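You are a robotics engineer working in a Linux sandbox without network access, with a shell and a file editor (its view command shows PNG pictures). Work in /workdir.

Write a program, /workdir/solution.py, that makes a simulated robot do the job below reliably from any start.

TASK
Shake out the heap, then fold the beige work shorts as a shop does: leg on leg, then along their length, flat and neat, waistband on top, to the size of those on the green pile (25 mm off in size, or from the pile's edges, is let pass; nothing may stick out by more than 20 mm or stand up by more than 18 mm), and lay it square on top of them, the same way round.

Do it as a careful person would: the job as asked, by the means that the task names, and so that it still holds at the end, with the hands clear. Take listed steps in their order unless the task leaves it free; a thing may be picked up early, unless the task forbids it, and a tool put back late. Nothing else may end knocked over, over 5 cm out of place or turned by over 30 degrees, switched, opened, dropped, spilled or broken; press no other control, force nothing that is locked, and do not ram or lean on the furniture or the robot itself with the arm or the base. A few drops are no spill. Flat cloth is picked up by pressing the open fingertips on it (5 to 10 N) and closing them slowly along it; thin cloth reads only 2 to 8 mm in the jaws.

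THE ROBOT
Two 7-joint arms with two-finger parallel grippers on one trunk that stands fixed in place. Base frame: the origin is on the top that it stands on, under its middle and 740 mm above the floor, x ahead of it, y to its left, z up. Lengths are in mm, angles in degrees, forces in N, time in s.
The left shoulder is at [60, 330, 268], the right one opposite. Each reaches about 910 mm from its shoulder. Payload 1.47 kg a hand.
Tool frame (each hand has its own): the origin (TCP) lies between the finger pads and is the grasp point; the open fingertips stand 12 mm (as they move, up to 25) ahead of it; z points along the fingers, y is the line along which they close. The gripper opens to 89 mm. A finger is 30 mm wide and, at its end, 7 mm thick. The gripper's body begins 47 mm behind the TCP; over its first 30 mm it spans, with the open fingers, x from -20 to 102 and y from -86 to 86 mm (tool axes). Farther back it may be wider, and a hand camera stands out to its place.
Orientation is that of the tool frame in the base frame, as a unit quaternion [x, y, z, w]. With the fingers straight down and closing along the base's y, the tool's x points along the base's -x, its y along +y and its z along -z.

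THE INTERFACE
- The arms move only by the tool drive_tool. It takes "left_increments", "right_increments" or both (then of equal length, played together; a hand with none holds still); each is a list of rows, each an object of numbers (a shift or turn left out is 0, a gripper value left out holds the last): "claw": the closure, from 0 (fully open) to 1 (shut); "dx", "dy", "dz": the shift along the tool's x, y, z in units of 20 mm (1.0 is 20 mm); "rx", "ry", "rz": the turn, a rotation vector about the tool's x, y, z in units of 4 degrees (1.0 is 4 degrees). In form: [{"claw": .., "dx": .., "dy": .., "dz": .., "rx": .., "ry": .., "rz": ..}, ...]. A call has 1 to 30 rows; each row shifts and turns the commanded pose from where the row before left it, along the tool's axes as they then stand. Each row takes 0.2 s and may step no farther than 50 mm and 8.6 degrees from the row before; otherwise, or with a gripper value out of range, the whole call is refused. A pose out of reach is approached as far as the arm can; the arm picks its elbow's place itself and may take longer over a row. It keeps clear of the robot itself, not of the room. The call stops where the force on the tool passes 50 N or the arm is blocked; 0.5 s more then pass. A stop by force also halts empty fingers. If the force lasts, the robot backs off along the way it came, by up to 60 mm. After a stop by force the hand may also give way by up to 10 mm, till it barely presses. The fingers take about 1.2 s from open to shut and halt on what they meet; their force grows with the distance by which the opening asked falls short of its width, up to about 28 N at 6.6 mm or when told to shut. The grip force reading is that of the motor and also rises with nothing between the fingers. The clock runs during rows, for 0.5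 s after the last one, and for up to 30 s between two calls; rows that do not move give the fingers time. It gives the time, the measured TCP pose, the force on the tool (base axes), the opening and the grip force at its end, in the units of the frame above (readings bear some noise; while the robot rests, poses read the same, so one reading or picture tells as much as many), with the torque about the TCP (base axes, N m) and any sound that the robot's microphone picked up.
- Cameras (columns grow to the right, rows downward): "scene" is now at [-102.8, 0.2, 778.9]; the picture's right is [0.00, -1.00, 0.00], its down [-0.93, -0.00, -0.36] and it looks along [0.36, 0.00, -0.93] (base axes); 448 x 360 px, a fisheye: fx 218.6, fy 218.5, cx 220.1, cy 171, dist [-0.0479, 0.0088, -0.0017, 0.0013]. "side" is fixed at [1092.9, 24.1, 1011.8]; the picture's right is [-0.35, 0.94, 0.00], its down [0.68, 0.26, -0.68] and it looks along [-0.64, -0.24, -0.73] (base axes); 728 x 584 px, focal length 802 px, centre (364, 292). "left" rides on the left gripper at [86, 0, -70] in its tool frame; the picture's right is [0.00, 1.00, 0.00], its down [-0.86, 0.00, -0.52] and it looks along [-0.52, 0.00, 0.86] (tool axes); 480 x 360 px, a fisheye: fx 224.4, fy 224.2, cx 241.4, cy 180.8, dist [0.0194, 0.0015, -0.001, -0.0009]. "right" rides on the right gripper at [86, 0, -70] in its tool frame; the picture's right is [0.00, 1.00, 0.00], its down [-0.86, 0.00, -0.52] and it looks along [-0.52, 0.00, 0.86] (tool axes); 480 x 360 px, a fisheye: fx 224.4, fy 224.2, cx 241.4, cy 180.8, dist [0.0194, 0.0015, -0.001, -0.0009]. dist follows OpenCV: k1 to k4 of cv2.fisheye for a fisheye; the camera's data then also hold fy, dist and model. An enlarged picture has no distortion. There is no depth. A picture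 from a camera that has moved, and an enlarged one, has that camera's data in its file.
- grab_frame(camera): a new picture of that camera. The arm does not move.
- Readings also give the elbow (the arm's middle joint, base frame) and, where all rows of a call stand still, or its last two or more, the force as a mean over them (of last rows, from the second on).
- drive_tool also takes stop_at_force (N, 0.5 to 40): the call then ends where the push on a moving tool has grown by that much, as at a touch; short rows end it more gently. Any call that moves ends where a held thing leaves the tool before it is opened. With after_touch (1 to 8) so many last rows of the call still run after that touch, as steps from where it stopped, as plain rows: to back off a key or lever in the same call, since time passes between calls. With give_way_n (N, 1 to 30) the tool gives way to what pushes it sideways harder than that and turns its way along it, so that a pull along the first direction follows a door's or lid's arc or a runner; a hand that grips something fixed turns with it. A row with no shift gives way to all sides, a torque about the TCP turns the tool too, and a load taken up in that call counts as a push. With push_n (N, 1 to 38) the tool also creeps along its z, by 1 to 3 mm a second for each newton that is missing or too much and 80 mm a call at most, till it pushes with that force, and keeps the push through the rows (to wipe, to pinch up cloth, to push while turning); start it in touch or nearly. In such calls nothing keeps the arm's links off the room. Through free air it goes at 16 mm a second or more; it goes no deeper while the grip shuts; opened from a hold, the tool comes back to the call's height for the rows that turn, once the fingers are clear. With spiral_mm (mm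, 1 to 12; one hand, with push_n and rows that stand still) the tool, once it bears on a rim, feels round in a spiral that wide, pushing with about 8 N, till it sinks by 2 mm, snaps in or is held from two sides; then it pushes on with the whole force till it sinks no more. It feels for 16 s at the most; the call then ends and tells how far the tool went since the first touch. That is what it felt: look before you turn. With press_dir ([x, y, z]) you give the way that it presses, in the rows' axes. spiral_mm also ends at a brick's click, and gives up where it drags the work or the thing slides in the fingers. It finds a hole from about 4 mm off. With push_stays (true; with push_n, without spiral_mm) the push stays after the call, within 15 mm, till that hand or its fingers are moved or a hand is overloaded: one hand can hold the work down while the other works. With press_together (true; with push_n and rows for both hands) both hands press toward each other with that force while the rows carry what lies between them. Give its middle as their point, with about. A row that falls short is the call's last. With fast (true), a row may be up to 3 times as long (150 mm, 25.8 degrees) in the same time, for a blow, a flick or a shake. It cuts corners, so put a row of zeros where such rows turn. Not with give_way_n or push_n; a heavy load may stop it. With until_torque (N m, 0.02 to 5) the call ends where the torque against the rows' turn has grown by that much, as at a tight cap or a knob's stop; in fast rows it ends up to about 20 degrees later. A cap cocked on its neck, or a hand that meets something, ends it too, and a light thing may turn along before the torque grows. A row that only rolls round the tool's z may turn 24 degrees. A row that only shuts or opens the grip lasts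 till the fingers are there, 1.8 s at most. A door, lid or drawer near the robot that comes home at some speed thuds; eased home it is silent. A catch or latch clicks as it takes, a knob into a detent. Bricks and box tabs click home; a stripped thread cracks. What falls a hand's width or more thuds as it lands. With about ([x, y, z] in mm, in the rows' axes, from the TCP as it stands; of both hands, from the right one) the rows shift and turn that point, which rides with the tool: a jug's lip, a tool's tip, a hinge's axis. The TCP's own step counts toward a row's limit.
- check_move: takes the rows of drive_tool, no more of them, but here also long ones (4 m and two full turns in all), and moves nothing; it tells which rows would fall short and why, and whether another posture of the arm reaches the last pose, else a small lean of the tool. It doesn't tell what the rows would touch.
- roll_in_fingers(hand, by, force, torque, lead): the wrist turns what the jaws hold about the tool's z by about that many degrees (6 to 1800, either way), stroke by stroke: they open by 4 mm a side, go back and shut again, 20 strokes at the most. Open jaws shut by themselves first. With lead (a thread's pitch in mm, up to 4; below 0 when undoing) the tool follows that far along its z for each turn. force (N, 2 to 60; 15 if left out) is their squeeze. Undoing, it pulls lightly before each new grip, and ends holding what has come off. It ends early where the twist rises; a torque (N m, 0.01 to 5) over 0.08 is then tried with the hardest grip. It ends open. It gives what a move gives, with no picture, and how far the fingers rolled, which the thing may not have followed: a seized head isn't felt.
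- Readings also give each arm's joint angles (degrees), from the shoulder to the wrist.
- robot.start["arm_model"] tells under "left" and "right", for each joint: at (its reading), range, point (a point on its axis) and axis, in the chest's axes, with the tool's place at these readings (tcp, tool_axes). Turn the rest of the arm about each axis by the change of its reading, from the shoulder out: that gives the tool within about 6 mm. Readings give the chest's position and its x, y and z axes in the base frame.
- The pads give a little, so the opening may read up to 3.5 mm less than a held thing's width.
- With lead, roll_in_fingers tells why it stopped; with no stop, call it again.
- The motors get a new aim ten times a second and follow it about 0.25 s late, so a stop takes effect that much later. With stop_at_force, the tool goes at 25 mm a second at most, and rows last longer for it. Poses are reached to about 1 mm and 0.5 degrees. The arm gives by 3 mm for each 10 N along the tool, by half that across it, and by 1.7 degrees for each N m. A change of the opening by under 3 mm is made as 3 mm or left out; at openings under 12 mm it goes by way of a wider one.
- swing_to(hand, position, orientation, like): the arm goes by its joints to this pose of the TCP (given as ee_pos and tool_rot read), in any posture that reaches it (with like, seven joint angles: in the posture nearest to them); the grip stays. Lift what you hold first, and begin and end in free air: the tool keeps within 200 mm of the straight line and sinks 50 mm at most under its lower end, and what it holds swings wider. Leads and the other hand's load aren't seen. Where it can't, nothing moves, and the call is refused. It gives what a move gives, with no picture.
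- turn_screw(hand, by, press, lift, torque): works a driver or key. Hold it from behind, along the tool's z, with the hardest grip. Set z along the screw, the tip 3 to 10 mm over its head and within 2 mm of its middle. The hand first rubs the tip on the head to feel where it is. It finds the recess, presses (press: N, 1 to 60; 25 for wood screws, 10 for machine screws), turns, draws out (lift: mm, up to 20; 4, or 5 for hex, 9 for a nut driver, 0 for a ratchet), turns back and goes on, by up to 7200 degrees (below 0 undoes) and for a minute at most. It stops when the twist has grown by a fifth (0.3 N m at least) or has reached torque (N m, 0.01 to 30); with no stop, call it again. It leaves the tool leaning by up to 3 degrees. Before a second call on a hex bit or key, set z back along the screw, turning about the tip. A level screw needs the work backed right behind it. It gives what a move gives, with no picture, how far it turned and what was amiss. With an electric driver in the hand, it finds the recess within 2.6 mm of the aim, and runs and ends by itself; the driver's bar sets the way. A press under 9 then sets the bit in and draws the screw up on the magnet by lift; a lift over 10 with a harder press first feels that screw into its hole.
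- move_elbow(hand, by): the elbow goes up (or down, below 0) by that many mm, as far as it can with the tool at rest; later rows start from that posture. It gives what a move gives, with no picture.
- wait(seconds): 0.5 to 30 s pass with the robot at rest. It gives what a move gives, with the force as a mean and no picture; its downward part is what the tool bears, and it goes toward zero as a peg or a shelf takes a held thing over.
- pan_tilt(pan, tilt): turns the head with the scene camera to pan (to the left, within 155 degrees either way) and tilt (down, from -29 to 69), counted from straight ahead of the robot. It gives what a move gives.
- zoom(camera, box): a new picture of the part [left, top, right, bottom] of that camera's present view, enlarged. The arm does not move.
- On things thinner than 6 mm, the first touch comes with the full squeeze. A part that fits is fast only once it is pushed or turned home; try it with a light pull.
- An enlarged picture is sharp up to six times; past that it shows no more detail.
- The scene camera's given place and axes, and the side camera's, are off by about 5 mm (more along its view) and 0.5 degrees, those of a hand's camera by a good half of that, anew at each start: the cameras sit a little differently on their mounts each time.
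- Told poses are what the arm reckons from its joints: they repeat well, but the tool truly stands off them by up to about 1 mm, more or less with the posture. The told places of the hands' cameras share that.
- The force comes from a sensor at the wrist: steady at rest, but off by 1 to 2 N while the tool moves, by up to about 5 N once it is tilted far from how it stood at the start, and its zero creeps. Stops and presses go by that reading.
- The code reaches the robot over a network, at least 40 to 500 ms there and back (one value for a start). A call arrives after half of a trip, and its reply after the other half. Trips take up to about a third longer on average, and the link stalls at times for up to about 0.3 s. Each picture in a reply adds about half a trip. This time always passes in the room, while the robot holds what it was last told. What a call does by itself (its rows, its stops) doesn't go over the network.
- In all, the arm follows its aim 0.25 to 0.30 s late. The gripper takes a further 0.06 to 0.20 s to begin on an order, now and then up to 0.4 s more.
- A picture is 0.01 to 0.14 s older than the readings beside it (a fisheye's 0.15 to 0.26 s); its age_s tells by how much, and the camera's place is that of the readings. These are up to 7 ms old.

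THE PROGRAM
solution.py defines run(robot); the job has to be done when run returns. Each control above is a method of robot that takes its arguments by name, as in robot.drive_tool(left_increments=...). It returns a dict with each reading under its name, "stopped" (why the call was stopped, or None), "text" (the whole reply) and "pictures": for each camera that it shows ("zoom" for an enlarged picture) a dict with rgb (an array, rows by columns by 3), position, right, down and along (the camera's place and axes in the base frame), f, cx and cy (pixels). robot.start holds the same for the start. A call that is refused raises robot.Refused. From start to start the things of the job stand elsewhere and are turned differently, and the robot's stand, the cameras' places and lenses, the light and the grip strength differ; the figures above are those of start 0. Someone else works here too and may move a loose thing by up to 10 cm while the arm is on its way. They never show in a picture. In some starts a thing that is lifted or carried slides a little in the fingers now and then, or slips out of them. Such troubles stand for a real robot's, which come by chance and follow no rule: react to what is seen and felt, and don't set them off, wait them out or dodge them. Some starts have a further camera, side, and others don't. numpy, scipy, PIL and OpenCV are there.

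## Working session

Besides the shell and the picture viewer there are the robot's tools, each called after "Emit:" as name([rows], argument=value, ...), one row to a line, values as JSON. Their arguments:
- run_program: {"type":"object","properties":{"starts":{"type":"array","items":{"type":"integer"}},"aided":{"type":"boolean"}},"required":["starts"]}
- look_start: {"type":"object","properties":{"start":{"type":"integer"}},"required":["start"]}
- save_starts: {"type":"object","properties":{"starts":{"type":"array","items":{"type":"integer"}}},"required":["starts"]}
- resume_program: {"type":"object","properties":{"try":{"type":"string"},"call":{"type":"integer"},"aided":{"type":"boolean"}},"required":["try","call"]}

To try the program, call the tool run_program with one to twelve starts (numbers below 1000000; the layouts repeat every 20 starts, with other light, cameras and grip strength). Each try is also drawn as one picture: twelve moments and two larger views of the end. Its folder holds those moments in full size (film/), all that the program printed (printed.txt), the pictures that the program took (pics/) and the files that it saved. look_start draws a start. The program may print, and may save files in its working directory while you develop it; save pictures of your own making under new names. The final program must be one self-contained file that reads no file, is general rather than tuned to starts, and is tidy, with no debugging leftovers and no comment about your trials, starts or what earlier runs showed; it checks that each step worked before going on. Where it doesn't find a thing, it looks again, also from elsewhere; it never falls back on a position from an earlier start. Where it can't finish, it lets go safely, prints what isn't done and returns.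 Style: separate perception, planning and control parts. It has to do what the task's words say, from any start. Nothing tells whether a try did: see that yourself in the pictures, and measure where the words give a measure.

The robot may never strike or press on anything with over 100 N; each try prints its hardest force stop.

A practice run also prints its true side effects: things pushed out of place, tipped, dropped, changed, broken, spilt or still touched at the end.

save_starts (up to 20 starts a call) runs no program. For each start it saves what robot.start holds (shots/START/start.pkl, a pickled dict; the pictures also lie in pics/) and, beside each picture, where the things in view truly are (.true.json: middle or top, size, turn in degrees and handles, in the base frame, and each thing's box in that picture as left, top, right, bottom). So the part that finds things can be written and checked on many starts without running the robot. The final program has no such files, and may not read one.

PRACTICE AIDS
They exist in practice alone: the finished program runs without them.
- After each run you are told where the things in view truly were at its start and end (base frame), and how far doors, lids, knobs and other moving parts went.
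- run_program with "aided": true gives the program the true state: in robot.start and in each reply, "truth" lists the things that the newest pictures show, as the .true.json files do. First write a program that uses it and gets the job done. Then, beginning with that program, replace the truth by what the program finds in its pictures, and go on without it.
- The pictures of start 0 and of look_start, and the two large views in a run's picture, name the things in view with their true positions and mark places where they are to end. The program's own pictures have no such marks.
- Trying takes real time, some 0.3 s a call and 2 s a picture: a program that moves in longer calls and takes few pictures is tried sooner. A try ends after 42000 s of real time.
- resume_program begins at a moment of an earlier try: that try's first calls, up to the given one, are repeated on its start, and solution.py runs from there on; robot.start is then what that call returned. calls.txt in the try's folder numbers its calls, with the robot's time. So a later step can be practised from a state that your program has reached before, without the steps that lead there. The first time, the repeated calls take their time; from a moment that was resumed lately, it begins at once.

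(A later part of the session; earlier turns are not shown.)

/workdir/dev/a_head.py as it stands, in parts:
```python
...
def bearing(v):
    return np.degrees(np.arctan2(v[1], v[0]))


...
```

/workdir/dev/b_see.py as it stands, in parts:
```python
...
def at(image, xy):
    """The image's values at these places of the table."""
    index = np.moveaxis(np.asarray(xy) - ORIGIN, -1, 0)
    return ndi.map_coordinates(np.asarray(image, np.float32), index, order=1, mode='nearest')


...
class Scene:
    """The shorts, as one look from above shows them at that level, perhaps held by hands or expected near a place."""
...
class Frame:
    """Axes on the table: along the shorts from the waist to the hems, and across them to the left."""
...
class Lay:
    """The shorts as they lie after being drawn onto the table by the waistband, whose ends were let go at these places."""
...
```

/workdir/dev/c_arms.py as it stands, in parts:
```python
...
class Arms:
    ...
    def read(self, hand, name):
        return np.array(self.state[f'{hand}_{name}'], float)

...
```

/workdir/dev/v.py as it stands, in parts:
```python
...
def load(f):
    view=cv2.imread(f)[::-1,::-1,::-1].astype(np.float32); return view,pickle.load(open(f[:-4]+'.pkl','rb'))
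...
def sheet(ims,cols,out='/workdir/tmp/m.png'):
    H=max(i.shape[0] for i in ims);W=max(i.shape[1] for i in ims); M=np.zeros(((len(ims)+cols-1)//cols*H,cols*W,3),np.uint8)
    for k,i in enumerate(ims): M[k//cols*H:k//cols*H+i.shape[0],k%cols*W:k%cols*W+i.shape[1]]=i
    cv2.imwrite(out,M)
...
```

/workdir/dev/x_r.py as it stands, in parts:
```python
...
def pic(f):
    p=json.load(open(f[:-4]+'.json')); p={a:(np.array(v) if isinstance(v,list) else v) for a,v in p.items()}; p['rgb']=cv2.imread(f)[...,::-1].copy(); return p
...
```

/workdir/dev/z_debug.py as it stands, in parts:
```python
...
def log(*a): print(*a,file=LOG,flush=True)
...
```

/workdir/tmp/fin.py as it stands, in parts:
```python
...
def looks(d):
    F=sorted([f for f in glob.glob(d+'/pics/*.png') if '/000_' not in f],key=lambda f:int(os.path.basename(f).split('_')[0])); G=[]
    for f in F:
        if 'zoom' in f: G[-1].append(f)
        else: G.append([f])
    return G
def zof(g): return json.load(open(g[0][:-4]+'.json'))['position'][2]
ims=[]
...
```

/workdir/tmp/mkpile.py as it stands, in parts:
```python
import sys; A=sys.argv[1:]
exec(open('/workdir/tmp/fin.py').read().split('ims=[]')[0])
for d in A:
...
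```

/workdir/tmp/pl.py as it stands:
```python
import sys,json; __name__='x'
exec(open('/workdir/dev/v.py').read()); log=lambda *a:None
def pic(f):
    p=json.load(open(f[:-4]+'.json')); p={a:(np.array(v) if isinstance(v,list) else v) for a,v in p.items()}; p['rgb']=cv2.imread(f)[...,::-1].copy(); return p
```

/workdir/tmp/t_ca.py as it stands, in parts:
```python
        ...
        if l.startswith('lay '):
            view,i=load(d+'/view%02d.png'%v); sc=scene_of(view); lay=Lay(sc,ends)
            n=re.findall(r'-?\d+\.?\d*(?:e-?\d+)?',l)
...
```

View /workdir/tmp/m.png

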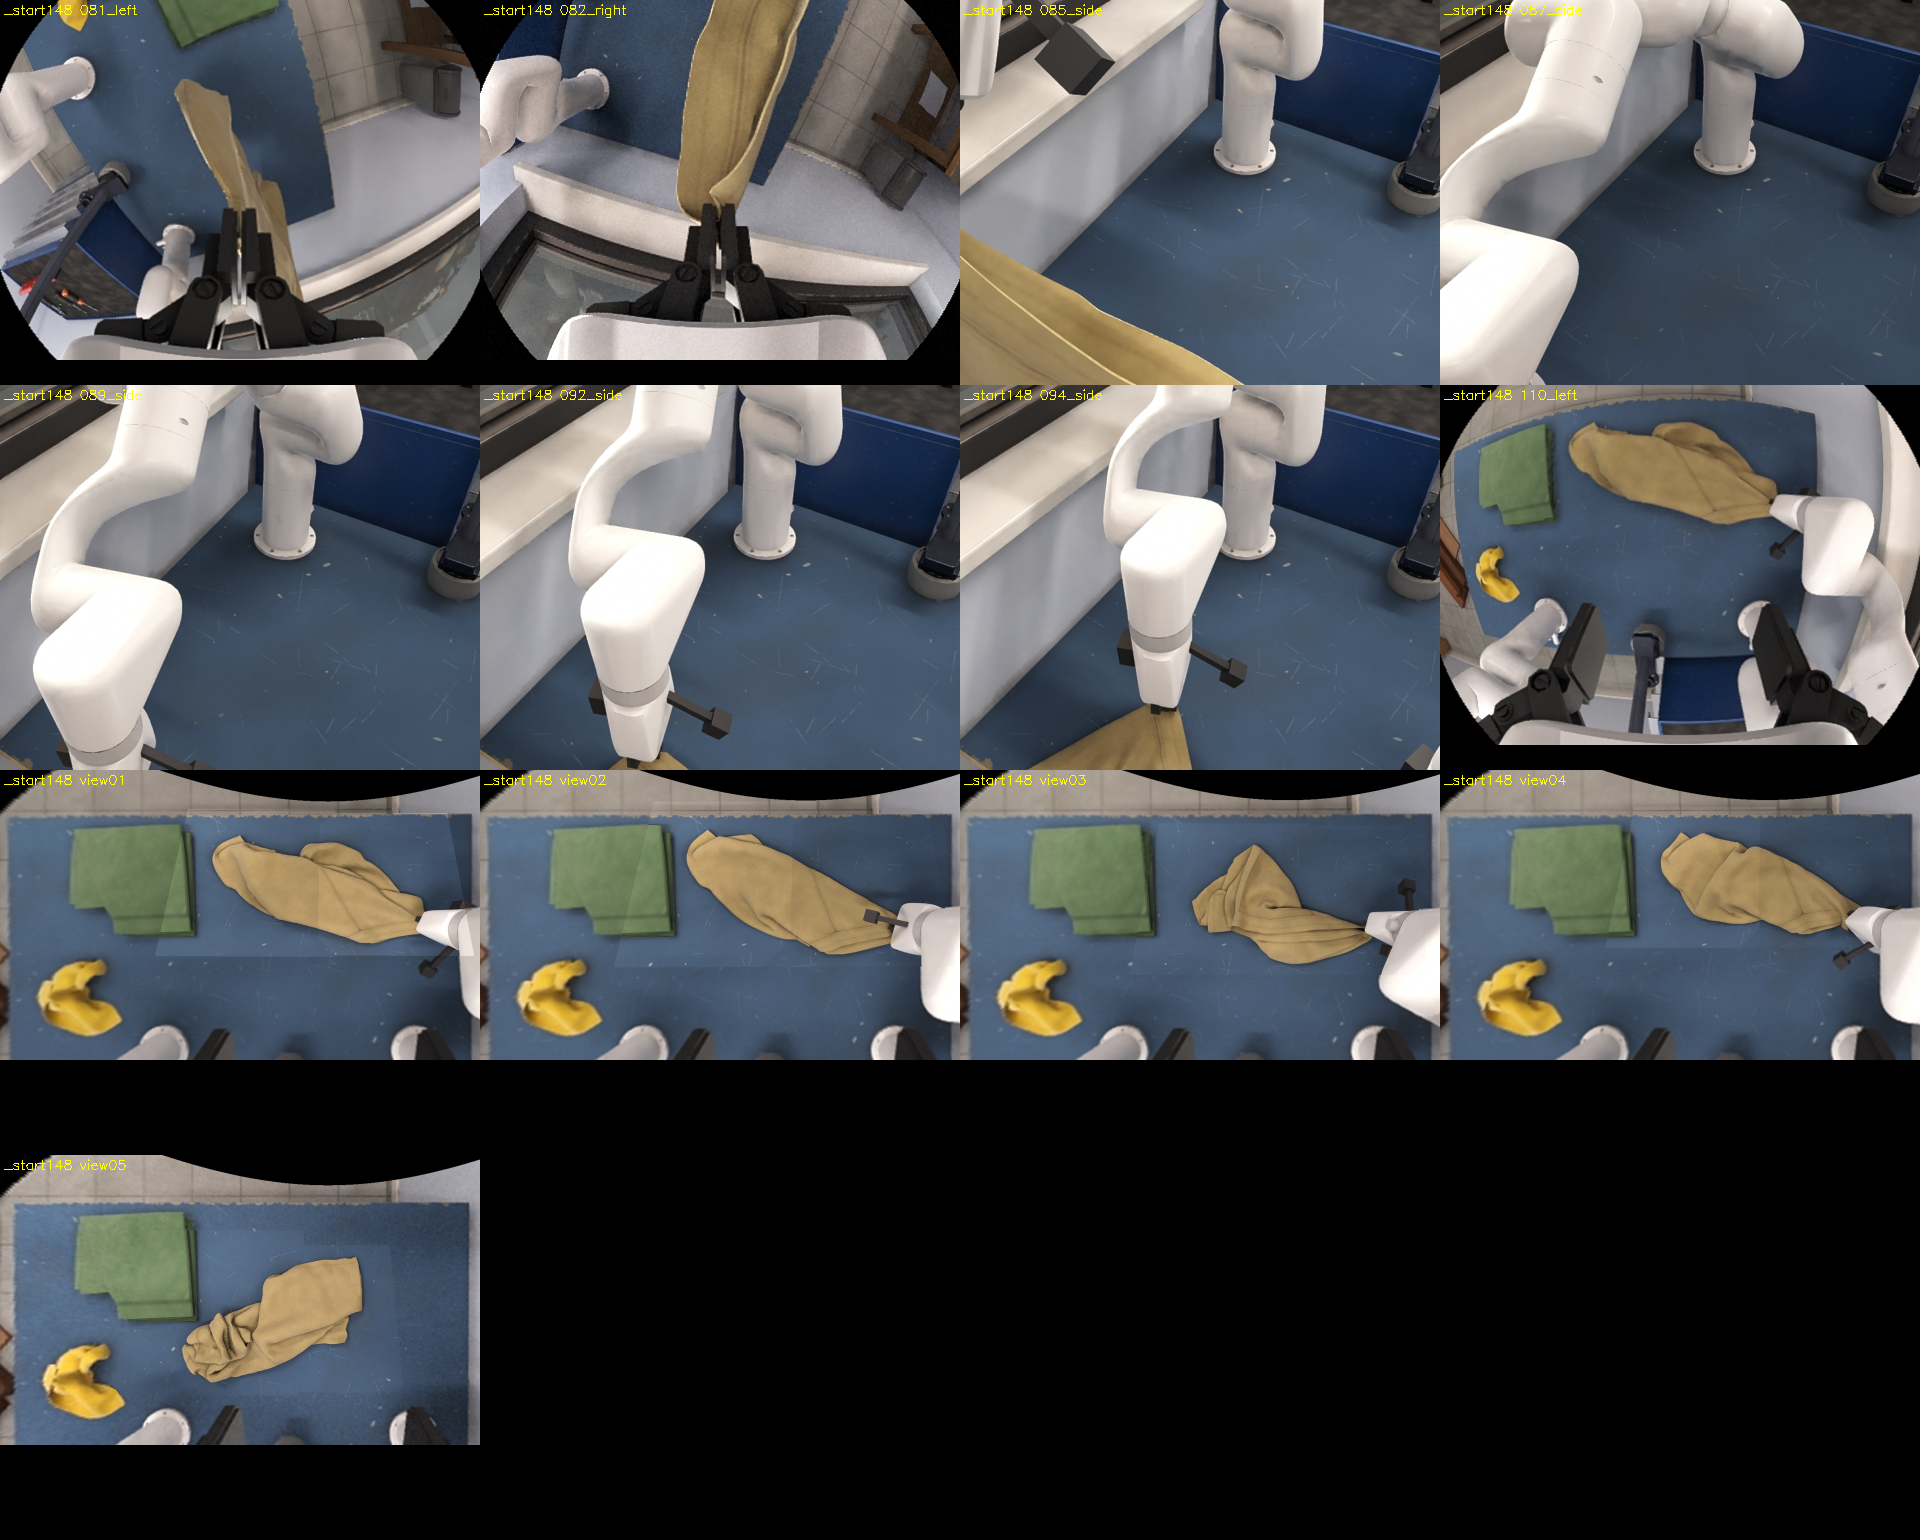

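```bash
cd /workdir; python3 - <<'E'
import glob,re
for d in sorted(glob.glob('runs/05[13]_start*')+glob.glob('runs/03[67]_start*')):
    try: L=open(d+'/log.txt').read().splitlines()
    except: continue
    k=[i for i,l in enumerate(L) if l.startswith('second')]
    if not k: continue
    o=[]
    for l in L[k[0]:]:
        if l.startswith(('VIEW','trail')): break
        if l.startswith('confirm'): o.append('c'+re.sub(r'\s+',' ',l[l.rindex('['):]))
        if l.startswith('span'): o.append('SP%.0f'%float(l.split()[1]))
        m=re.findall(r'F\[([^\]]*)\] w(\S+) g(\d+)',l)
        if m and float(m[0][1])<12: o.append('%s/%s(%s)'%(m[0][1],m[1][1],m[0][0].split()[1]))
    lay=[l for l in L[k[0]:] if l.startswith('lay ')]
    n=re.findall(r'-?\d+\.?\d*(?:e-?\d+)?',lay[0]) if lay else None
    print(d[5:],*o,n and 'W%.0f'%float(n[4]))
E
grep -l "left the tool" runs/*/log.txt | while read f; do echo $f; grep -B1 "left the tool" $f | cut -c1-150 | head -4; done
```

```text
036_start100 c[-3.2 -0.2] 25 2.7/2.1(-1.9) 2.7/2.1(-2.5) 6.0/2.1(-0.4) 2.4/2.1(-2.4) 2.1/2.1(-2.) 2.1/1.5(-0.5) 2.1/1.5(-4.2) SP361 2.1/1.5(-0.9) 2.1/39.6(-0.1) None
036_start104 c[2.5 0.2] 25 1.9/1.9(-1.2) 1.9/1.9(-0.3) 4.4/1.9(0.1) 1.5/1.9(-0.3) 1.5/1.9(-0.1) 1.5/1.9(-0.5) 1.5/1.9(-4.2) SP366 1.5/1.9(-1.) 1.5/40.0(-0.1) None
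036_start80 c[-2.4 1.3] 25 2.4/2.4(-1.) 2.4/2.4(-0.5) 4.8/2.4(-0.2) 1.6/2.4(-0.3) 1.6/2.4(0.2) 1.6/2.4(0.) 1.6/2.4(-3.8) SP359 1.6/2.4(-0.6) 1.6/2.4(0.3) 1.6/2.4(-0.9) 1.6/2.4(-2.6) W366
036_start84 c[-1.3 -3.4] 25 2.1/2.8(-0.5) 2.1/2.8(-0.3) 3.9/2.8(0.) 1.6/2.8(-0.3) 1.6/2.8(-0.2) 1.6/2.8(0.) 1.6/2.8(-3.7) SP358 1.6/2.8(-1.1) 1.6/2.8(-0.6) 1.2/2.8(-2.9) 1.2/2.8(-2.4) W363
036_start85 c[0.8 6.6] 25 3.6/2.9(0.5) 3.6/2.9(-0.6) 7.2/2.9(-0.1) 2.9/2.9(-0.3) 2.9/2.9(-0.4) 2.9/2.9(-0.6) 2.9/2.5(-3.5) SP347 2.9/2.5(-0.7) 2.9/2.5(-0.8) 2.9/2.5(-1.1) 2.9/2.5(-2.3) W367
036_start86 c[ 0.6 -1.6] 25 2.7/2.3(0.1) 2.3/2.3(0.1) 5.3/2.3(0.) 1.9/2.3(-0.3) 1.9/2.3(0.1) 1.9/2.3(0.4) 1.9/2.3(-2.3) SP352 1.9/2.3(0.3) 1.9/2.3(-0.1) 1.9/2.3(-1.5) 1.9/2.3(-2.) W375
036_start87 c[2.3 0.1] 25 3.5/1.9(-0.7) 3.2/1.9(-0.3) 6.8/1.9(0.) 2.7/1.9(-0.1) 2.4/1.9(-0.4) 2.4/1.9(-0.4) 2.4/1.9(-3.7) SP355 2.4/1.9(-1.) None
036_start88 c[-1. -2.9] 25 2.6/2.9(-0.9) 2.6/2.9(-0.6) 4.8/2.9(-0.3) 1.9/2.9(-0.7) 1.9/2.9(-0.2) 1.9/2.9(0.1) 1.9/2.9(-0.2) 1.9/2.9(-3.5) SP343 1.9/2.9(-1.2) None
036_start90 c[-2.2 -0.1] 25 2.1/2.3(-0.6) 2.1/2.3(0.1) 3.9/2.3(0.3) 1.6/2.3(0.) 1.6/2.3(-0.1) 1.6/2.3(-0.2) 1.6/2.3(-4.) SP367 1.6/2.3(-0.5) None
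036_start93 c[-3.7 0.9] 25 2.0/2.0(-1.2) 1.6/2.0(-0.2) 1.6/2.0(-0.1) 1.6/1.6(-0.5) 1.6/1.6(-0.5) 1.6/1.6(-4.5) SP372 1.6/1.6(-1.1) None
036_start94 c[-1.2 -1.1] 25 2.5/2.0(-0.5) 2.5/2.0(-0.2) 5.2/2.0(-0.1) 2.0/2.0(-0.2) 2.0/2.0(-0.6) 2.0/2.0(-0.3) 2.0/2.0(-4.3) SP348 2.0/2.0(-0.3) 2.0/40.0(0.1) None
036_start96 c[ 0.2 -1.7] 25 2.0/2.9(-1.8) 1.5/2.9(-0.4) 1.5/2.9(0.) 1.5/2.4(-0.2) 1.5/2.4(-0.1) 1.5/2.4(-3.8) SP359 1.5/2.4(-0.9) 1.5/39.6(-0.1) None
037_start101 c[-3.9 4.2] 25 2.4/2.8(-0.1) 2.4/2.8(0.2) 4.9/2.8(0.4) 2.1/2.8(0.4) 2.1/2.8(0.2) 2.1/2.8(0.1) 2.1/2.8(-2.8) SP349 2.1/2.8(-0.4) 2.1/2.8(-0.1) 2.1/2.8(-1.5) 2.1/2.8(-2.1) W353
037_start102 c[ 1.8 -0.6] 25 2.0/3.2(-0.6) 2.0/3.2(0.2) 4.5/3.2(0.3) 1.5/3.2(0.2) 1.5/3.2(-0.1) 1.5/3.2(-0.2) 1.5/3.2(-3.8) SP359 1.5/3.2(-0.5) 1.5/3.2(-0.6) 1.5/3.2(-3.6) 1.5/3.2(-2.4) W361
037_start105 c[ 0.1 -0. ] 25 2.0/2.0(-0.9) 2.0/2.0(-0.4) 4.4/2.0(0.) 1.5/2.0(-0.6) 1.5/2.0(-0.4) 1.5/2.0(-0.4) 1.5/2.0(-3.7) SP361 1.5/2.0(-0.6) 1.5/2.0(-1.1) 1.5/2.4(-1.) 1.5/2.0(-2.4) W366
037_start106 c[-3.7 1.1] 25 1.9/2.4(-0.5) 1.9/2.4(-0.5) 4.3/2.4(-0.2) 1.6/2.4(-0.4) 1.6/2.4(-0.3) 1.6/2.4(-0.1) 1.6/2.4(-3.6) SP360 1.6/2.4(-0.3) 1.6/2.4(-0.3) 1.6/2.4(-3.) 1.6/2.4(-2.3) W363
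037_start107 c[-3.3 1.3] 25 0.0/2.8(-1.3) 0.0/2.8(-0.7) c[ 0.6 -0.7] 25 3.6/2.8(0.4) 2.4/2.8(-1.3) 2.0/2.8(-0.5) 2.0/2.8(-0.4) 2.0/2.8(-4.5) SP285 2.0/2.8(-0.6) W360
037_start108 c[-2.3 1.5] 25 2.9/1.6(1.6) 2.9/1.6(-0.1) 2.9/1.6(-0.2) 2.9/1.6(-0.5) 2.9/1.6(-3.7) SP278 2.9/1.6(-0.3) W356
037_start109 c[-1.6 -0.2] 25 2.4/2.8(-0.1) 2.0/2.8(-0.3) 4.8/2.8(0.) 1.6/2.8(-0.1) 1.6/2.8(-0.4) 1.6/2.8(-1.1) 1.6/2.8(-3.8) SP357 1.6/2.8(-0.7) 1.6/2.8(-0.6) 1.6/2.8(-3.) 2.0/2.8(-3.3) W363
037_start110 c[-3. -1.1] 25 2.0/2.3(1.1) 2.0/2.3(-0.1) 4.3/2.3(0.) 1.6/2.3(-0.1) 1.6/2.3(-0.2) 1.6/2.3(-0.3) 1.6/2.3(-4.1) SP358 1.6/2.3(-0.6) 1.6/2.3(0.3) 1.6/2.3(-2.9) 1.6/2.3(-1.7) W361
037_start112 c[-1.9 1.1] 25 1.6/2.9(0.9) 1.6/2.9(0.) 1.6/2.9(-0.2) 1.6/2.9(-0.4) 1.6/2.9(-3.7) SP356 1.6/2.9(-0.4) 1.6/2.9(-1.) 1.6/2.9(-2.6) 1.6/2.9(-3.) W365
037_start113 2.0/79.6(-0.3) 2.0/69.6(-0.3) c[ 0.4 -7.4] 25 2.0/31.6(-0.4) 2.0/32.0(-0.3) 2.0/4.4(-0.5) 2.0/4.0(-0.4) 2.0/6.4(-0.3) 2.0/3.6(-0.4) 2.0/3.6(-0.9) 2.0/3.6(-0.6) 2.0/3.6(-3.8) SP315 2.0/3.6(-0.4) 2.0/39.2(0.) W354
037_start114 c[1.5 0.7] 25 2.0/2.3(-0.9) 1.6/2.3(-1.6) 1.6/2.3(-0.6) 1.6/2.3(-0.5) 1.6/2.3(-4.5) SP309 1.6/2.3(0.5) W368
037_start116 c[-2. -4.2] 25 0.0/2.3(-1.4) 0.0/2.3(-0.2) 2.3/2.3(0.) 0.0/2.3(-0.3) c[ 3.7 -4.9] 25 3.4/2.3(1.1) 2.7/2.3(-1.) 5.3/2.3(-0.7) 1.9/2.3(-0.9) 1.9/2.3(-0.2) 1.9/2.3(-0.7) 1.9/2.3(-5.) SP306 1.9/2.3(-1.4) W373
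051_start120 c[-1. -3.1] 25 0.9/2.5(-0.2) 0.0/2.5(0.) 2.5/2.5(0.1) 0.0/2.5(0.) c[-2.4 1.2] 25 3.1/2.5(0.9) 3.1/2.5(-0.6) 6.8/2.5(0.1) 2.5/2.5(0.1) 2.5/2.5(0.) 2.5/2.5(-0.5) 2.5/2.5(-3.4) SP358 2.5/2.5(-0.3) 2.5/2.5(-1.1) 2.5/2.5(-1.8) 2.5/2.5(-2.) W364
051_start123 c[-2.1 -0.1] 25 2.3/2.3(-0.7) 2.0/2.3(0.7) 4.8/2.3(0.3) 2.0/2.3(0.1) 2.0/2.3(0.4) 1.6/2.9(0.1) 1.6/2.9(-3.2) SP340 1.6/2.9(-0.4) 1.6/2.9(-0.4) 1.6/2.9(-2.7) 1.6/2.9(-2.1) W358
051_start135 c[1.2 1.1] 25 4.0/2.9(0.9) 3.6/2.9(-0.8) 7.5/2.9(-0.4) 2.9/2.9(-0.6) 2.9/2.9(-0.3) 2.9/2.9(-0.8) 2.9/2.9(-4.) SP345 2.9/2.9(-0.9) 2.9/2.9(-0.9) 2.9/2.9(-3.5) 2.9/2.9(-3.3) W356
051_start137 c[-0.7 -2.9] 25 3.1/2.7(0.6) 2.7/2.7(-0.3) 6.2/2.7(0.) 2.7/2.7(-0.2) 2.7/2.7(0.1) 2.7/2.7(0.) 2.7/2.7(-3.4) SP315 2.7/2.7(0.1) None
051_start138 c[-5.1 -0.7] 25 2.7/2.7(0.5) 2.3/2.7(-0.3) 5.1/2.7(0.1) 2.0/2.7(-0.3) 2.0/2.7(0.) 2.0/2.7(-0.4) 2.0/2.7(-4.) SP339 2.0/2.7(-0.9) 2.0/2.7(-0.7) 2.0/2.7(-3.5) 2.0/2.7(-2.3) W357
051_start139 c[ 2.2 -1.5] 25 2.6/2.9(0.) 2.6/2.9(-0.4) 4.8/2.9(0.1) 1.6/2.9(-0.1) 1.6/2.9(-0.1) 1.6/2.9(-0.2) 1.6/2.9(-3.4) SP355 1.6/2.9(-0.5) 1.6/2.9(-0.4) 1.6/2.9(-1.8) 1.6/2.9(-1.7) W364
053_start121 c[-7.3 2.8] 25 3.6/2.9(-0.7) 2.2/2.9(-0.3) 1.4/2.9(0.) 1.4/2.9(0.1) 1.4/2.9(-3.4) SP359 1.4/2.9(-0.4) 1.4/2.9(-0.4) 1.4/2.9(-3.8) 1.4/2.9(-2.6) W358
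053_start122 c[-3. 1.2] 25 3.3/2.9(-1.3) 2.9/2.9(-0.4) 5.5/2.9(-0.2) 2.0/2.9(-0.4) 2.0/2.9(-0.2) 2.0/2.9(-0.6) 2.0/2.9(-2.7) SP350 2.0/2.9(-0.8) 2.0/2.9(-0.5) 1.5/2.9(-2.8) 1.5/2.9(-2.5) W355
053_start124 c[-1. -2.9] 25 4.1/2.4(-0.3) 3.6/2.4(-0.8) 6.7/2.4(0.1) 2.9/2.4(-0.5) 2.9/2.4(-0.4) 2.9/2.4(0.2) 2.9/2.4(-2.8) SP335 2.9/2.4(-0.2) 2.9/2.4(-0.4) 2.9/2.4(-1.6) 2.9/2.4(-1.9) W364
053_start125 c[-2.7 0.6] 25 2.3/2.0(0.8) 2.3/2.0(-0.4) 4.9/2.0(0.1) 1.6/2.0(-0.2) 1.6/2.0(-0.1) 1.6/2.0(-0.3) 1.6/2.0(-3.6) SP366 1.6/2.0(-0.6) 1.6/2.0(-0.9) 1.6/2.0(-2.9) 1.6/2.0(-2.5) W370
053_start126 2.7/80.0(-0.5) 2.7/69.8(-0.4) c[ 1.4 -1.8] 25 2.7/32.0(-0.5) 2.7/32.0(-0.5) 2.7/3.1(-0.7) 2.7/2.7(-0.9) 2.7/2.7(-0.6) 2.7/2.7(0.) 2.7/2.7(-3.4) SP279 2.7/2.7(0.) W0
053_start127 c[-0.2 -1.2] 25 2.1/2.4(-0.6) 2.1/2.4(-0.7) 4.5/2.4(-0.4) 1.5/2.4(-0.7) 1.5/2.4(-0.5) 1.5/2.4(0.1) 1.5/2.4(-2.6) SP356 1.5/2.4(-0.6) 1.5/2.4(0.2) 1.5/2.4(-1.5) 1.5/2.4(-2.4) W366
053_start128 c[-1.6 -3.9] 25 2.6/2.3(-1.) 2.3/2.3(-0.4) 5.3/2.3(0.1) 1.7/2.3(-0.3) 1.7/2.3(0.1) 1.7/2.3(-0.2) 1.7/2.3(-0.1) 1.7/2.3(-3.5) SP361 1.7/2.3(-0.3) 1.7/2.3(-0.3) 1.7/2.3(-1.7) 1.7/2.3(-1.4) W367
053_start129 c[ 2.7 -2.4] 25 3.2/2.9(-0.6) 2.9/2.9(-0.5) 6.1/2.9(0.1) 2.0/2.9(-0.3) 2.0/2.9(0.2) 2.0/2.9(-0.3) 2.0/2.9(-4.1) SP340 2.0/2.9(-0.5) 2.0/2.9(-0.6) 2.0/2.9(-2.8) 2.0/2.9(-2.7) W358
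053_start130 c[ 2.4 -3.6] 25 2.9/1.9(-0.4) 2.9/1.9(-0.4) 2.9/1.9(-0.6) 2.9/1.9(-0.7) 2.9/1.9(-4.) SP349 2.9/1.9(-0.6) 2.9/1.9(-0.9) 2.9/1.9(-1.5) 2.9/1.9(-2.6) W370
053_start131 c[-1.3 3.7] 25 2.9/2.0(-0.9) 2.4/2.0(-0.2) 5.3/2.0(-0.1) 2.0/2.0(-0.3) 2.0/2.0(-0.2) 2.0/2.0(-0.3) 2.0/2.0(-0.1) 2.0/2.0(-4.2) SP358 2.0/2.0(-0.6) 2.0/2.0(-0.6) 2.0/2.4(-1.) 2.0/2.4(-2.) W360
053_start132 c[-3. -1.5] 25 2.9/2.9(-0.3) 1.7/2.9(-0.3) 1.7/2.9(0.1) 1.7/2.9(-0.1) 1.7/2.9(-4.1) SP362 1.7/2.9(-1.) 1.7/2.9(-0.5) 1.7/2.9(-1.3) 1.7/2.9(-2.1) W362
053_start133 c[1.4 4.6] 25 2.7/2.7(-0.6) 2.7/2.7(-0.8) 5.6/2.7(0.) 2.4/2.7(-0.8) 2.4/2.7(0.) 2.0/2.7(-0.9) 2.0/2.7(-0.7) 2.0/2.7(-3.5) SP335 2.0/2.7(-0.9) 2.0/2.7(0.7) 2.0/2.7(-4.4) 2.0/2.7(-2.4) W343
runs/009_start0/log.txt
t=50.4 r=483 L [355, -139, 34, -74, 0, 0] F[0.3, -0.6, 7.0] w6.4 g8 R [420, -329, 151, 50, 10, 0] F[-0.6, 1.9, -1.1] w2.9 g4 gap 86 pinch
STOPPED stopped in row 13 (right hand): the held thing left the tool; the commanded pose is now the measured one
runs/010_start10/log.txt
t=25.7 r=138 L [400, 250, 380, 0, 0, 0] F[0.1, 0.1, 0.2] w88.9 g0 R [373, -325, 197, 49, 0, 0] F[0.4, -0.1, -1.3] w3.5 g3 gap 123 
STOPPED stopped in row 9 (right hand): the held thing left the tool; the commanded pose is now the measured one
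runs/010_start13/log.txt
t=24.2 r=130 L [400, 250, 380, 0, 0, 0] F[-0.2, 0.2, -0.1] w88.8 g0 R [356, -326, 196, 51, 0, 0] F[0.3, -0.1, -0.7] w4.0 g7 gap 123 
STOPPED stopped in row 14 (right hand): the held thing left the tool; the commanded pose is now the measured one
runs/010_start6/log.txt
t=22.0 r=122 L [400, 250, 380, 0, 0, 0] F[-0.3, -0.2, 0.1] w88.8 g0 R [365, -175, 198, 4, 0, 0] F[-0.5, -0.3, -0.8] w3.3 g7 gap 191 
STOPPED stopped in row 16 (right hand): the held thing left the tool; the commanded pose is now the measured one
--
[331. -51.   2.] -30.0
runs/016_start0/log.txt
trail left 180 [ 420.   -80.   720.  -155.3   38.2  -40. ] 31.779931336758864
t=133.9 r=1061 swing L[422, -72, 672, -139, 42, -24] F[-0.8  0.1  0.5] w0.0 g19 m134 R[340, -324, 700, 0, 30, 0] F[ 0.3 -0.2  0.1] w80.0 g0 m59 stoppe
SETBACK stopped (left hand): the held thing left the tool; the commanded pose is now the measured one
--
runs/016_start7/log.txt
t=78.3 r=616 drive L[562, -80, 199, -85, 0, 0] F[-0.9 -0.2 -1.7] w2.0 g28 m186 R[348, -349, 200, 146, 0, 0] F[ 0.4  0.4 -0.5] w1.6 g28 m50 
t=83.9 r=663 drive L[431, 54, 532, 58, 9, -7] F[-0.1 -0.3 -0.1] w0.0 g22 m179 R[415, -227, 532, -53, 2, 1] F[-0.4 -0.3 -1.8] w1.6 g28 m105 stopped in 
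runs/017_start0/log.txt
t=109.9 r=1310 drive L[289, 208, 200, -154, 0, 0] F[ 0.  -0.5 -0.6] w1.2 g28 m170 R[506, 39, 199, 108, 0, 0] F[ 0.2 -1.  -1.7] w2.9 g24 m105 
t=112.2 r=1338 drive L[321, 188, 284, -102, 1, -1] F[-0.1  0.  -0.1] w0.0 g19 m138 R[486, -6, 284, 108, 1, 1] F[ 0.4 -0.9 -1.4] w2.9 g23 m105 stopped 
runs/017_start11/log.txt
   own [[472, 176, 67], [465, -256, 48], [420, -216, 536], [428, 154, 528]] neck [466.0, -31.0, 491.0] open 0.12 top 542.0
t=201.7 r=1800 drive L[677, 144, 180, -110, 7, -2] F[-0.3  0.9 -2.6] w2.3 g23 m231 R[677, -223, 178, 110, 6, 1] F[-0.5  0.5  0.8] w0.0 g18 m105 stoppe
runs/017_start15/log.txt
t=123.9 r=1287 drive L[292, 208, 200, -157, 0, 0] F[ 0.7 -0.1 -0.5] w1.6 g28 m174 R[478, 13, 200, 81, 0, 0] F[-0.7  0.2 -0.7] w5.1 g18 m105 
t=127.3 r=1327 drive L[339, 176, 332, -74, 2, -1] F[ 0.5 -0.1 -1.3] w1.6 g28 m105 R[458, -46, 332, 92, 2, 1] F[-0.4 -0.5  0.2] w0.0 g0 m105 stopped in
runs/017_start5/log.txt
t=66.8 r=715 drive L[290, 206, 200, -154, 0, 0] F[ 0.4 -0.4  0.3] w1.7 g28 m168 R[508, 37, 200, 123, 0, 0] F[-0.2  0.  -0.7] w2.9 g28 m105 
t=69.2 r=745 drive L[328, 181, 306, -88, 2, -1] F[-0.1  0.2  0.4] w0.0 g23 m114 R[482, -18, 306, 119, 1, 1] F[ 0.   0.  -1.1] w2.9 g28 m105 stopped in
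runs/031_start12/log.txt
t=122.6 r=2449 drive L[189, 200, 14, -107, -18, 21] F[ 5.4 -3.2 10.6] w48.0 g11 m50 R[220, -179, 41, 110, -9, -9] F[-0.3 -0.1 -0.5] w39.6 g0 m102  | [
t=124.2 r=2477 drive L[205, 179, 72, -107, -18, 21] F[-1.4  0.8 -1.4] w40.0 g0 m84 R[230, -169, 109, 110, -9, -9] F[-0.2 -0.2 -0.7] w39.6 g0 m105 stop
SETBACK stopped in row 4 (left hand): the held thing left the tool; the commanded pose is now the measured one
runs/031_start2/log.txt
t=145.2 r=2673 wait L[474, -250, 699, -158, 45, -63] F[-0.5 -0.5 -2.1] w1.6 g25 m112 R[250, -336, 850, 0, 70, 0] F[ 0.1 -0.1 -0.1] w40.0 g0 m48  | [62
t=150.5 r=2762 drive L[290, 207, 45, -158, -4, 2] F[ 0.  -0.2  0.7] w0.0 g15 m86 R[250, -335, 850, 0, 70, 0] F[ 0.  -0.3 -0.4] w40.0 g0 m48 stopped in
--
t=335.4 r=5449 drive L[330, 470, 400, 0, 0, 0] F[ 0.2 -0.4  0.9] w80.0 g0 m149 R[394, -219, 399, 154, 0, 0] F[ 0.1  0.2 -1.7] w1.6 g28 m47  | [-4, -33
runs/033_start35/log.txt
t=168.4 r=2272 drive L[329, 470, 400, 0, 0, 0] F[-0.3  0.4  0.7] w80.1 g0 m151 R[347, -156, 400, 116, 0, 0] F[ 0.4  0.7 -1.7] w1.5 g28 m86  | [-15, -3
t=170.9 r=2311 drive L[329, 470, 400, 0, 0, 0] F[-0.3  0.4  0.5] w80.1 g0 m151 R[386, -112, 617, 154, 22, 20] F[-0.2  1.   0.5] w0.0 g22 m58 stopped i
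runs/033_start55/log.txt
SETBACK the left hand has lost the shorts
t=34.9 r=342 swing L[319, -150, 401, 83, 0, 0] F[-0.1  0.  -0.1] w0.0 g0 m107 R[250, -335, 850, 0, 70, 0] F[0.4 0.7 0.1] w79.9 g0 m49 stopped (left ha
SETBACK stopped (left hand): the held thing left the tool; the commanded pose is now the measured one
runs/034_start45/log.txt
t=84.9 r=1348 wait L[330, 470, 400, 0, 0, 0] F[0.2 0.  0.2] w79.9 g0 m150 R[504, 190, 699, 166, 47, 54] F[ 1.6 -2.  -0.3] w1.3 g28 m105  | [-26, -32, 
t=87.0 r=1400 drive L[330, 470, 400, 0, 0, 0] F[ 0.1 -0.2  0.1] w79.9 g0 m150 R[474, 36, 498, 166, 12, 11] F[ 0.2 -0.6  0. ] w0.0 g22 m105 stopped in 
runs/034_start58/log.txt
t=489.1 r=7313 drive L[346, -139, 400, -84, 0, 0] F[ 0.7  0.4 -2.3] w9.2 g25 m119 R[252, -334, 850, 0, 70, 0] F[-0.2 -0.3 -0.5] w80.0 g0 m50  | [43, 1
t=493.1 r=7400 drive L[399, -77, 672, -149, 31, -33] F[ 0.4  0.6 -0.6] w0.5 g0 m130 R[252, -334, 849, 0, 70, 0] F[-0.3 -0.2 -0.4] w80.0 g0 m50 stopped
runs/035_start65/log.txt
t=223.2 r=3859 drive L[330, 470, 400, 0, 0, 0] F[ 0.  -0.2  0. ] w39.6 g0 m147 R[483, -323, 40, 56, 0, 0] F[ 0.3 -0.4 -0.1] w36.4 g0 m35  | [7, -35, -
t=226.0 r=3892 drive L[330, 470, 400, 0, 0, 0] F[ 0.  -0.3  0. ] w39.6 g0 m147 R[483, -322, 26, 56, 0, 0] F[-0.1 -0.3 -0.3] w20.9 g1 m34 stopped in ro
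runs/036_start104/log.txt
t=133.3 r=2886 wait L[504, -249, 703, 26, 51, -67] F[-0.4 -0.9 -2.6] w1.5 g28 m128 R[251, -334, 849, 0, 70, 0] F[-0.3  0.2  1.7] w79.9 g0 m50  | [50, 
t=136.3 r=2953 drive L[400, -20, 354, 26, 6, -7] F[-0.2 -0.4  0.3] w0.0 g23 m136 R[251, -334, 849, 0, 70, 0] F[-0.4  0.2  1.8] w79.9 g0 m50 stopped in
runs/036_start93/log.txt
make_room right 7.460680587635068 7.46057495746129
t=99.1 r=2103 drive L[330, 470, 400, 0, 0, 0] F[0.1 0.  0.2] w39.6 g0 m147 R[414, -132, 607, 47, 14, 11] F[ 0.  -0.5  0.4] w0.0 g20 m63 stopped in row
runs/036_start96/log.txt
t=96.1 r=2016 drive L[408, -66, 718, 25, 37, -39] F[-0.3  0.  -2.6] w1.5 g28 m122 R[250, -335, 850, 0, 70, 0] F[ 0.3  0.1 -0.8] w39.6 g0 m49  | [17, -
t=97.9 r=2058 drive L[505, -252, 699, 26, 51, -67] F[ 0.   0.  -0.4] w0.0 g23 m132 R[250, -335, 850, 0, 70, 0] F[ 0.4  0.  -0.7] w39.6 g0 m49 stopped 
runs/037_start106/log.txt
t=430.0 r=8365 drive L[417, 119, 561, 70, 7, -4] F[ 0.2 -2.6 -1.9] w3.1 g28 m136 R[418, -237, 560, -70, 1, 0] F[ 0.5  2.5 -1.1] w1.6 g28 m51  | [32, -
t=434.9 r=8470 drive L[720, 126, 187, 70, 11, -3] F[-0.2 -0.2 -2.8] w3.1 g28 m156 R[722, -246, 188, -70, 8, 1] F[-0.3 -0.3  0.3] w0.0 g23 m33 stopped 
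runs/037_start108/log.txt
t=156.2 r=2658 drive L[331, 470, 400, 0, 0, 0] F[0.2 0.2 0. ] w79.6 g0 m145 R[404, -200, 400, -86, 0, 0] F[-0.5  0.4 -1.5] w1.3 g29 m77  | [17, -38, -
t=158.2 r=2700 drive L[331, 470, 400, 0, 0, 0] F[0.2 0.2 0. ] w79.6 g0 m145 R[405, -179, 461, -39, 6, 6] F[-0.8 -0.1 -0.4] w0.0 g23 m105 stopped in ro
--
t=176.8 r=2756 drive L[406, -23, 41, -3, 0, 0] F[0.5 0.  0.4] w31.7 g0 m143 R[250, -334, 849, 0, 70, 0] F[-0.3  0.   0.1] w80.1 g0 m50  | [42, 22, 3, 
runs/042_start114/log.txt
t=404.4 r=154 drive L[508, 500, 71, -1, 0, -16] F[  0.5 -14.5   3.5] w0.0 g21 m111 R[503, 310, 75, 0, 10, 22] F[-0.3 13.5  0.9] w3.2 g28 m105  | [93, 
t=406.3 r=176 drive L[506, 597, 72, 0, 0, -14] F[ 0.  -0.2  1.8] w0.0 g21 m121 R[506, 303, 72, 0, 10, 21] F[0.1 0.9 0.7] w0.0 g19 m105 stopped in row 
runs/053_start122/log.txt
t=182.8 r=1631 drive L[231, -207, 41, -64, 0, 0] F[ 0.1 -0.4  0.1] w31.9 g0 m78 R[545, -308, 40, -7, 0, 0] F[-0.4 -0.2  0.3] w31.7 g0 m77  | [53, 34, 
t=185.6 r=1662 drive L[233, -208, 29, -63, 1, 0] F[0.4 0.3 2.4] w23.1 g0 m77 R[547, -308, 28, -7, 0, 0] F[-1.  -0.3  2.3] w24.0 g0 m77 stopped in row 
runs/055_start148/log.txt
t=113.4 r=519 drive L[574, 126, 76, 70, 0, 0] F[ 0.7 -2.7 -0.7] w1.3 g28 m143 R[574, -235, 77, 110, 0, 0] F[ 1.3  2.7 -1.1] w2.9 g23 m35  | [6, 28, 17
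t=114.7 r=526 drive L[485, 127, 69, 70, 0, 0] F[-0.1 -0.1 -0.1] w0.0 g22 m134 R[486, -235, 69, 110, 0, 0] F[ 3.   0.7 -0.9] w2.9 g23 m42 stopped in ro
```

```bash
cd /workdir; cat > tmp/t_sec.py <<'E'
import sys,re; sys.argv=['']; __name__='x'
exec(open('/workdir/dev/v.py').read()); log=lambda *a:None
rows=[]
for d in sorted(glob.glob('runs/05[13]_start*')+glob.glob('runs/03[67]_start*')):
    try: L=open(d+'/log.txt').read().splitlines()
    except: continue
    k=[i for i,l in enumerate(L) if l.startswith('second')]
    if not k: continue
    v=[int(l.split()[1]) for l in L[:k[0]] if l.startswith('VIEW')][-1]
    tip=np.array(re.findall(r'-?\d+\.?\d*',L[k[0]])[:2],float)
    j=next((i for i in range(k[0],len(L)) if L[i].startswith('span')),None)
    if j is None: continue
    hand=next(l.split()[1] for l in L[k[0]:] if l.startswith('confirm'))
    w=float(re.findall(r'\] w(\S+) g',L[j-1])[hand=='right']); miss=any(l.startswith('MISS') for l in L[k[0]:j])
    view,i=load(d+'/view%02d.png'%v); c=min(i['corners'],key=lambda c:np.linalg.norm(c['tip']-tip))
    F=Frame(c['tip'],bearing(c['inward'])); s=2
    xy=F.origin+np.stack(np.meshgrid(np.arange(75,-20,-1/s),np.arange(55,-55,-1/s),indexing='ij'),-1)@F.axes
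    im=np.dstack([at(view[...,k],xy) for k in (2,1,0)]).astype(np.uint8).copy(); P=lambda a,b:(int((55-b)*s),int((75-a)*s))
    cv2.rectangle(im,P(34,15),P(27,-15),(0,0,255),1); cv2.rectangle(im,P(-5,15),P(-12,-15),(0,0,255),1)
    cv2.putText(im,'%s %s%.1f sp%.0f'%(d.split('start')[1],'M' if miss else 'w',w,float(L[j].split()[1])),(3,14),0,.5,(255,0,0),2); rows.append((0 if miss else w,im))
sheet([r[1] for r in sorted(rows,key=lambda r:r[0])],8)
E
python3 tmp/t_sec.py
```

```text
(no output)
```

View /workdir/tmp/m.png

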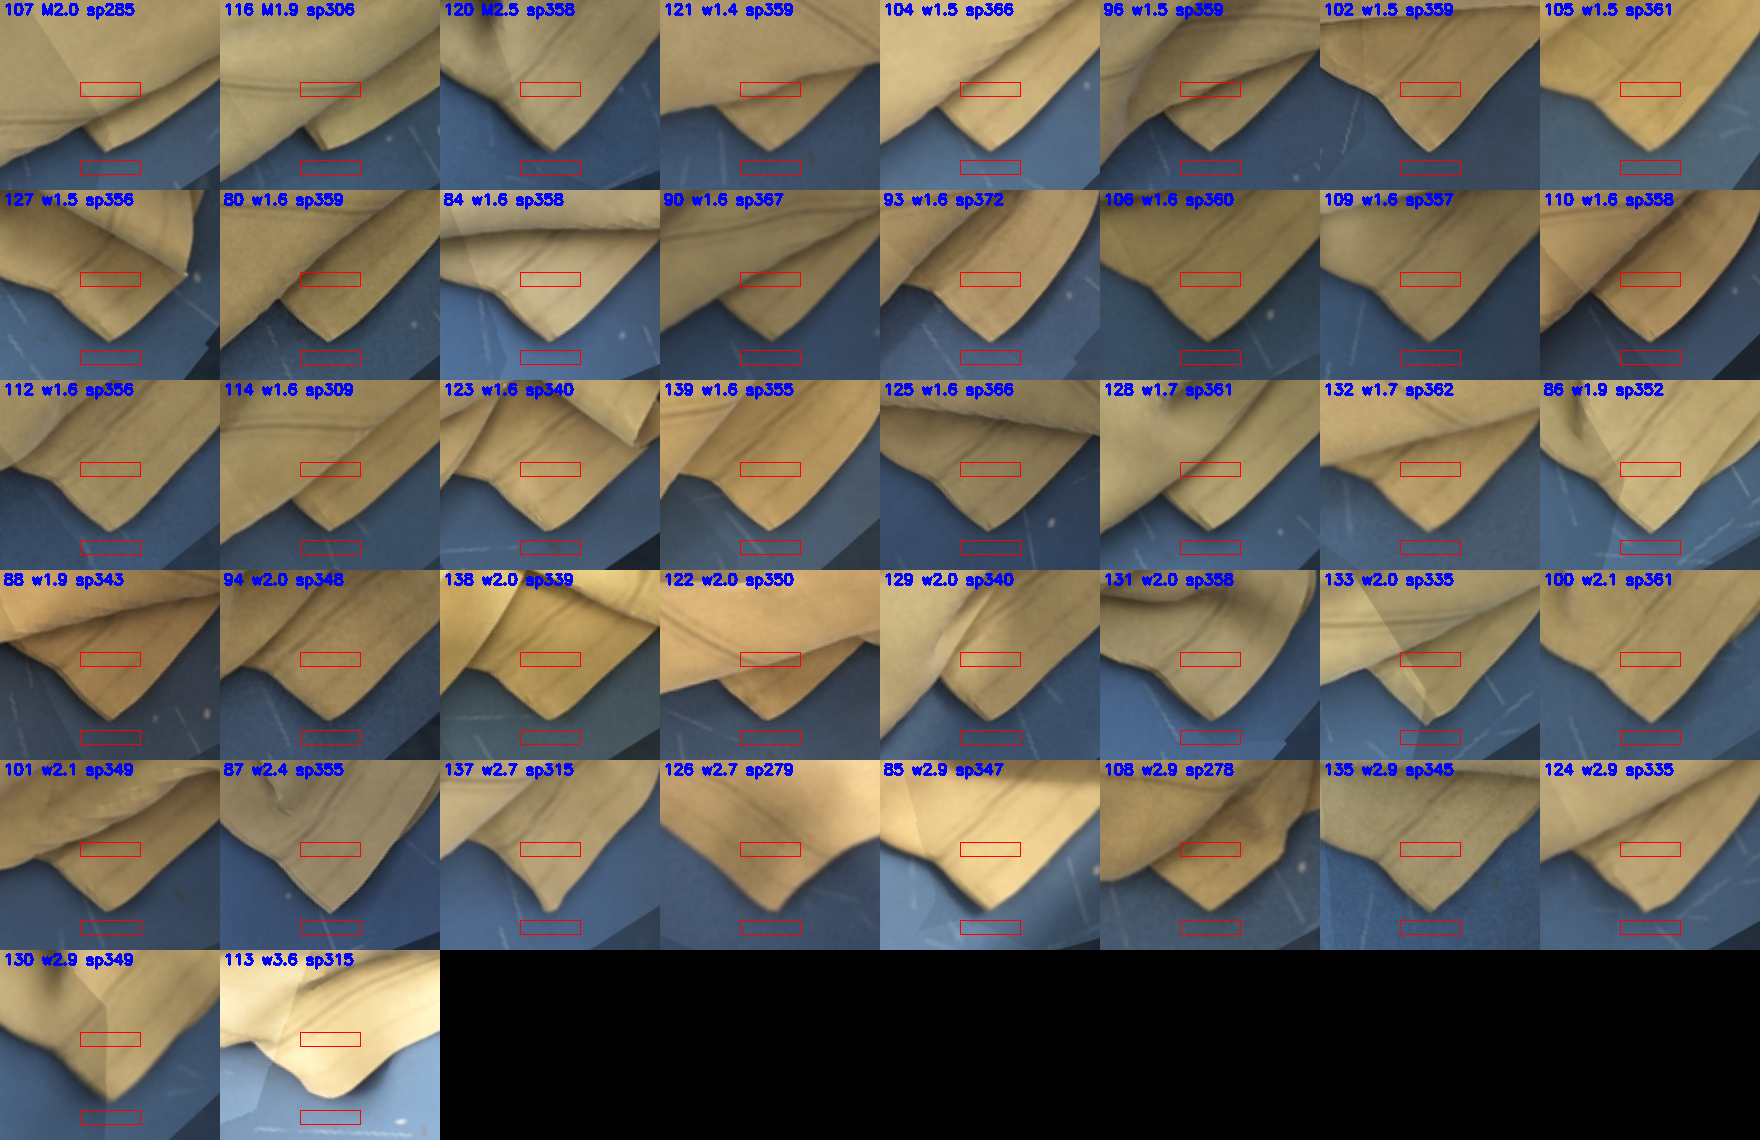

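```bash
cd /workdir; cat > tmp/t_w.py <<'E'
import sys; A=sys.argv[1:]
exec(open('/workdir/tmp/fin.py').read().split('ims=[]')[0])
ims=[]
for d in sorted(glob.glob('keep/054*')):
    for g in looks(d)[1:]:
        if zof(g)<500 or len(g)<2 or 'right' not in g[0]: continue
        w=pic(g[0])
        if w['position'][1]>-50: continue
        Z=[p for p in map(pic,g[1:]) if p['f']<1200]; sc=Scene([w]+Z)
        if len(sc.points)<120000: continue
        x0=int(np.percentile(sc.points[:,0],.3)); y=int(np.mean(sc.points[sc.points[:,0]<x0+100,1]))
        lay=Lay(sc,{'left':np.array([x0+10,y+175]),'right':np.array([x0+10,y-175])})
        im=sc.view[x0-40-25:x0-40+115,y+500-225:y+500+225][::-1,::-1,::-1]; m=np.median(im[20:70,100:350]); im=np.clip((im-m)*1.8+150,0,255).astype(np.uint8); im=cv2.resize(im,None,fx=1.4,fy=1.4)
        cv2.putText(im,d[-3:]+' '+os.path.basename(g[0])[:3]+' W%.0f l%.0f h%.0f'%(lay.waist,lay.lopsided,lay.hips),(5,18),0,.6,(255,0,0),2); ims.append(im)
sheet(ims,3)
E
python3 tmp/t_w.py; ls runs/054_start156/film; cat runs/054_start156/calls.txt | awk '{printf "%s:%s:%s ", $1,$2,substr($4,1,2)}' | cut -c1-1900
```

```text
00_0s.png
01_24s.png
02_48s.png
03_73s.png
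04_94s.png
05_137s.png
06_166s.png
07_216s.png
08_255s.png
09_321s.png
10_381s.png
11_464s.png
1:3.1:sw 2:6.7:sw 3:8.0:dr 4:8.1:gr 5:9.7:zo 6:11.4:zo 7:11.6:zo 8:11.8:zo 9:12.1:zo 10:12.3:zo 11:12.5:zo 12:12.7:zo 13:13.0:zo 14:15.6:sw 15:16.9:sw 16:18.2:dr 17:18.3:gr 18:18.8:zo 19:20.4:sw 20:24.4:sw 21:25.6:dr 22:25.8:gr 23:26.0:zo 24:29.0:dr 25:30.5:dr 26:40.6:dr 27:41.5:dr 28:42.9:dr 29:44.5:dr 30:47.9:dr 31:51.6:dr 32:53.4:dr 33:55.4:dr 34:56.6:wa 35:61.7:dr 36:64.4:sw 37:65.3:dr 38:65.4:gr 39:66.9:zo 40:67.1:zo 41:68.8:zo 42:69.0:zo 43:69.2:zo 44:69.4:zo 45:71.5:sw 46:72.8:dr 47:72.9:gr 48:73.1:zo 49:76.1:dr 50:77.6:dr 51:82.9:dr 52:83.8:dr 53:85.3:dr 54:86.8:dr 55:88.3:dr 56:89.2:dr 57:91.3:sw 58:92.8:dr 59:92.9:gr 60:94.5:zo 61:94.7:zo 62:96.3:zo 63:96.6:zo 64:96.8:zo 65:97.0:zo 66:99.4:sw 67:100.7:dr 68:100.8:gr 69:101.0:zo 70:104.0:dr 71:105.5:dr 72:115.0:dr 73:115.9:dr 74:117.3:dr 75:118.6:dr 76:120.3:dr 77:124.0:dr 78:126.8:dr 79:127.8:dr 80:130.3:dr 81:137.1:dr 82:139.4:dr 83:141.7:dr 84:143.2:dr 85:144.3:dr 86:147.8:sw 87:151.0:sw 88:152.5:dr 89:152.6:gr 90:154.2:zo 91:154.4:zo 92:154.6:zo 93:154.8:zo 94:156.5:zo 95:156.7:zo 96:157.0:zo 97:157.2:zo 98:161.1:sw 99:164.2:sw 100:165.7:dr 101:165.8:gr 102:166.0:zo 103:167.6:gr 104:167.8:zo 105:171.3:dr 106:173.0:dr 107:181.8:dr 108:182.8:dr 109:184.2:dr 110:185.5:dr 111:187.0:dr 112:189.7:dr 113:191.7:dr 114:192.6:dr 115:194.5:dr 116:201.3:dr 117:203.6:dr 118:205.1:dr 119:206.6:dr 120:207.7:dr 121:211.1:sw 122:213.9:sw 123:215.6:dr 124:215.7:gr 125:217.3:zo 126:217.5:zo 127:217.7:zo 128:217.9:zo 129:219.7:zo 130:219.9:zo 131:220.1:zo 132:220.3:zo 133:220.6:zo 134:223.2:sw 135:225.2:sw 136:226.7:dr 137:226.8:gr 138:227.1:zo 139:228.7:gr 140:228.9:zo 141:231.8:dr 142:233.3:dr 143:242.4:dr 144:243.3:dr 145:244.8:dr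 146:246.0:dr 147:252.3:dr 148:253.8:dr 149:255.4:dr 150:256.7:dr 151:259.4:sw 152:262.2:sw 153:263.7:dr 154:263.9:gr 155:264.3:zo 156:265.8:sw 157:268.8:sw 158:270.2:dr 159:270.4:gr 160:272.0:zo
```

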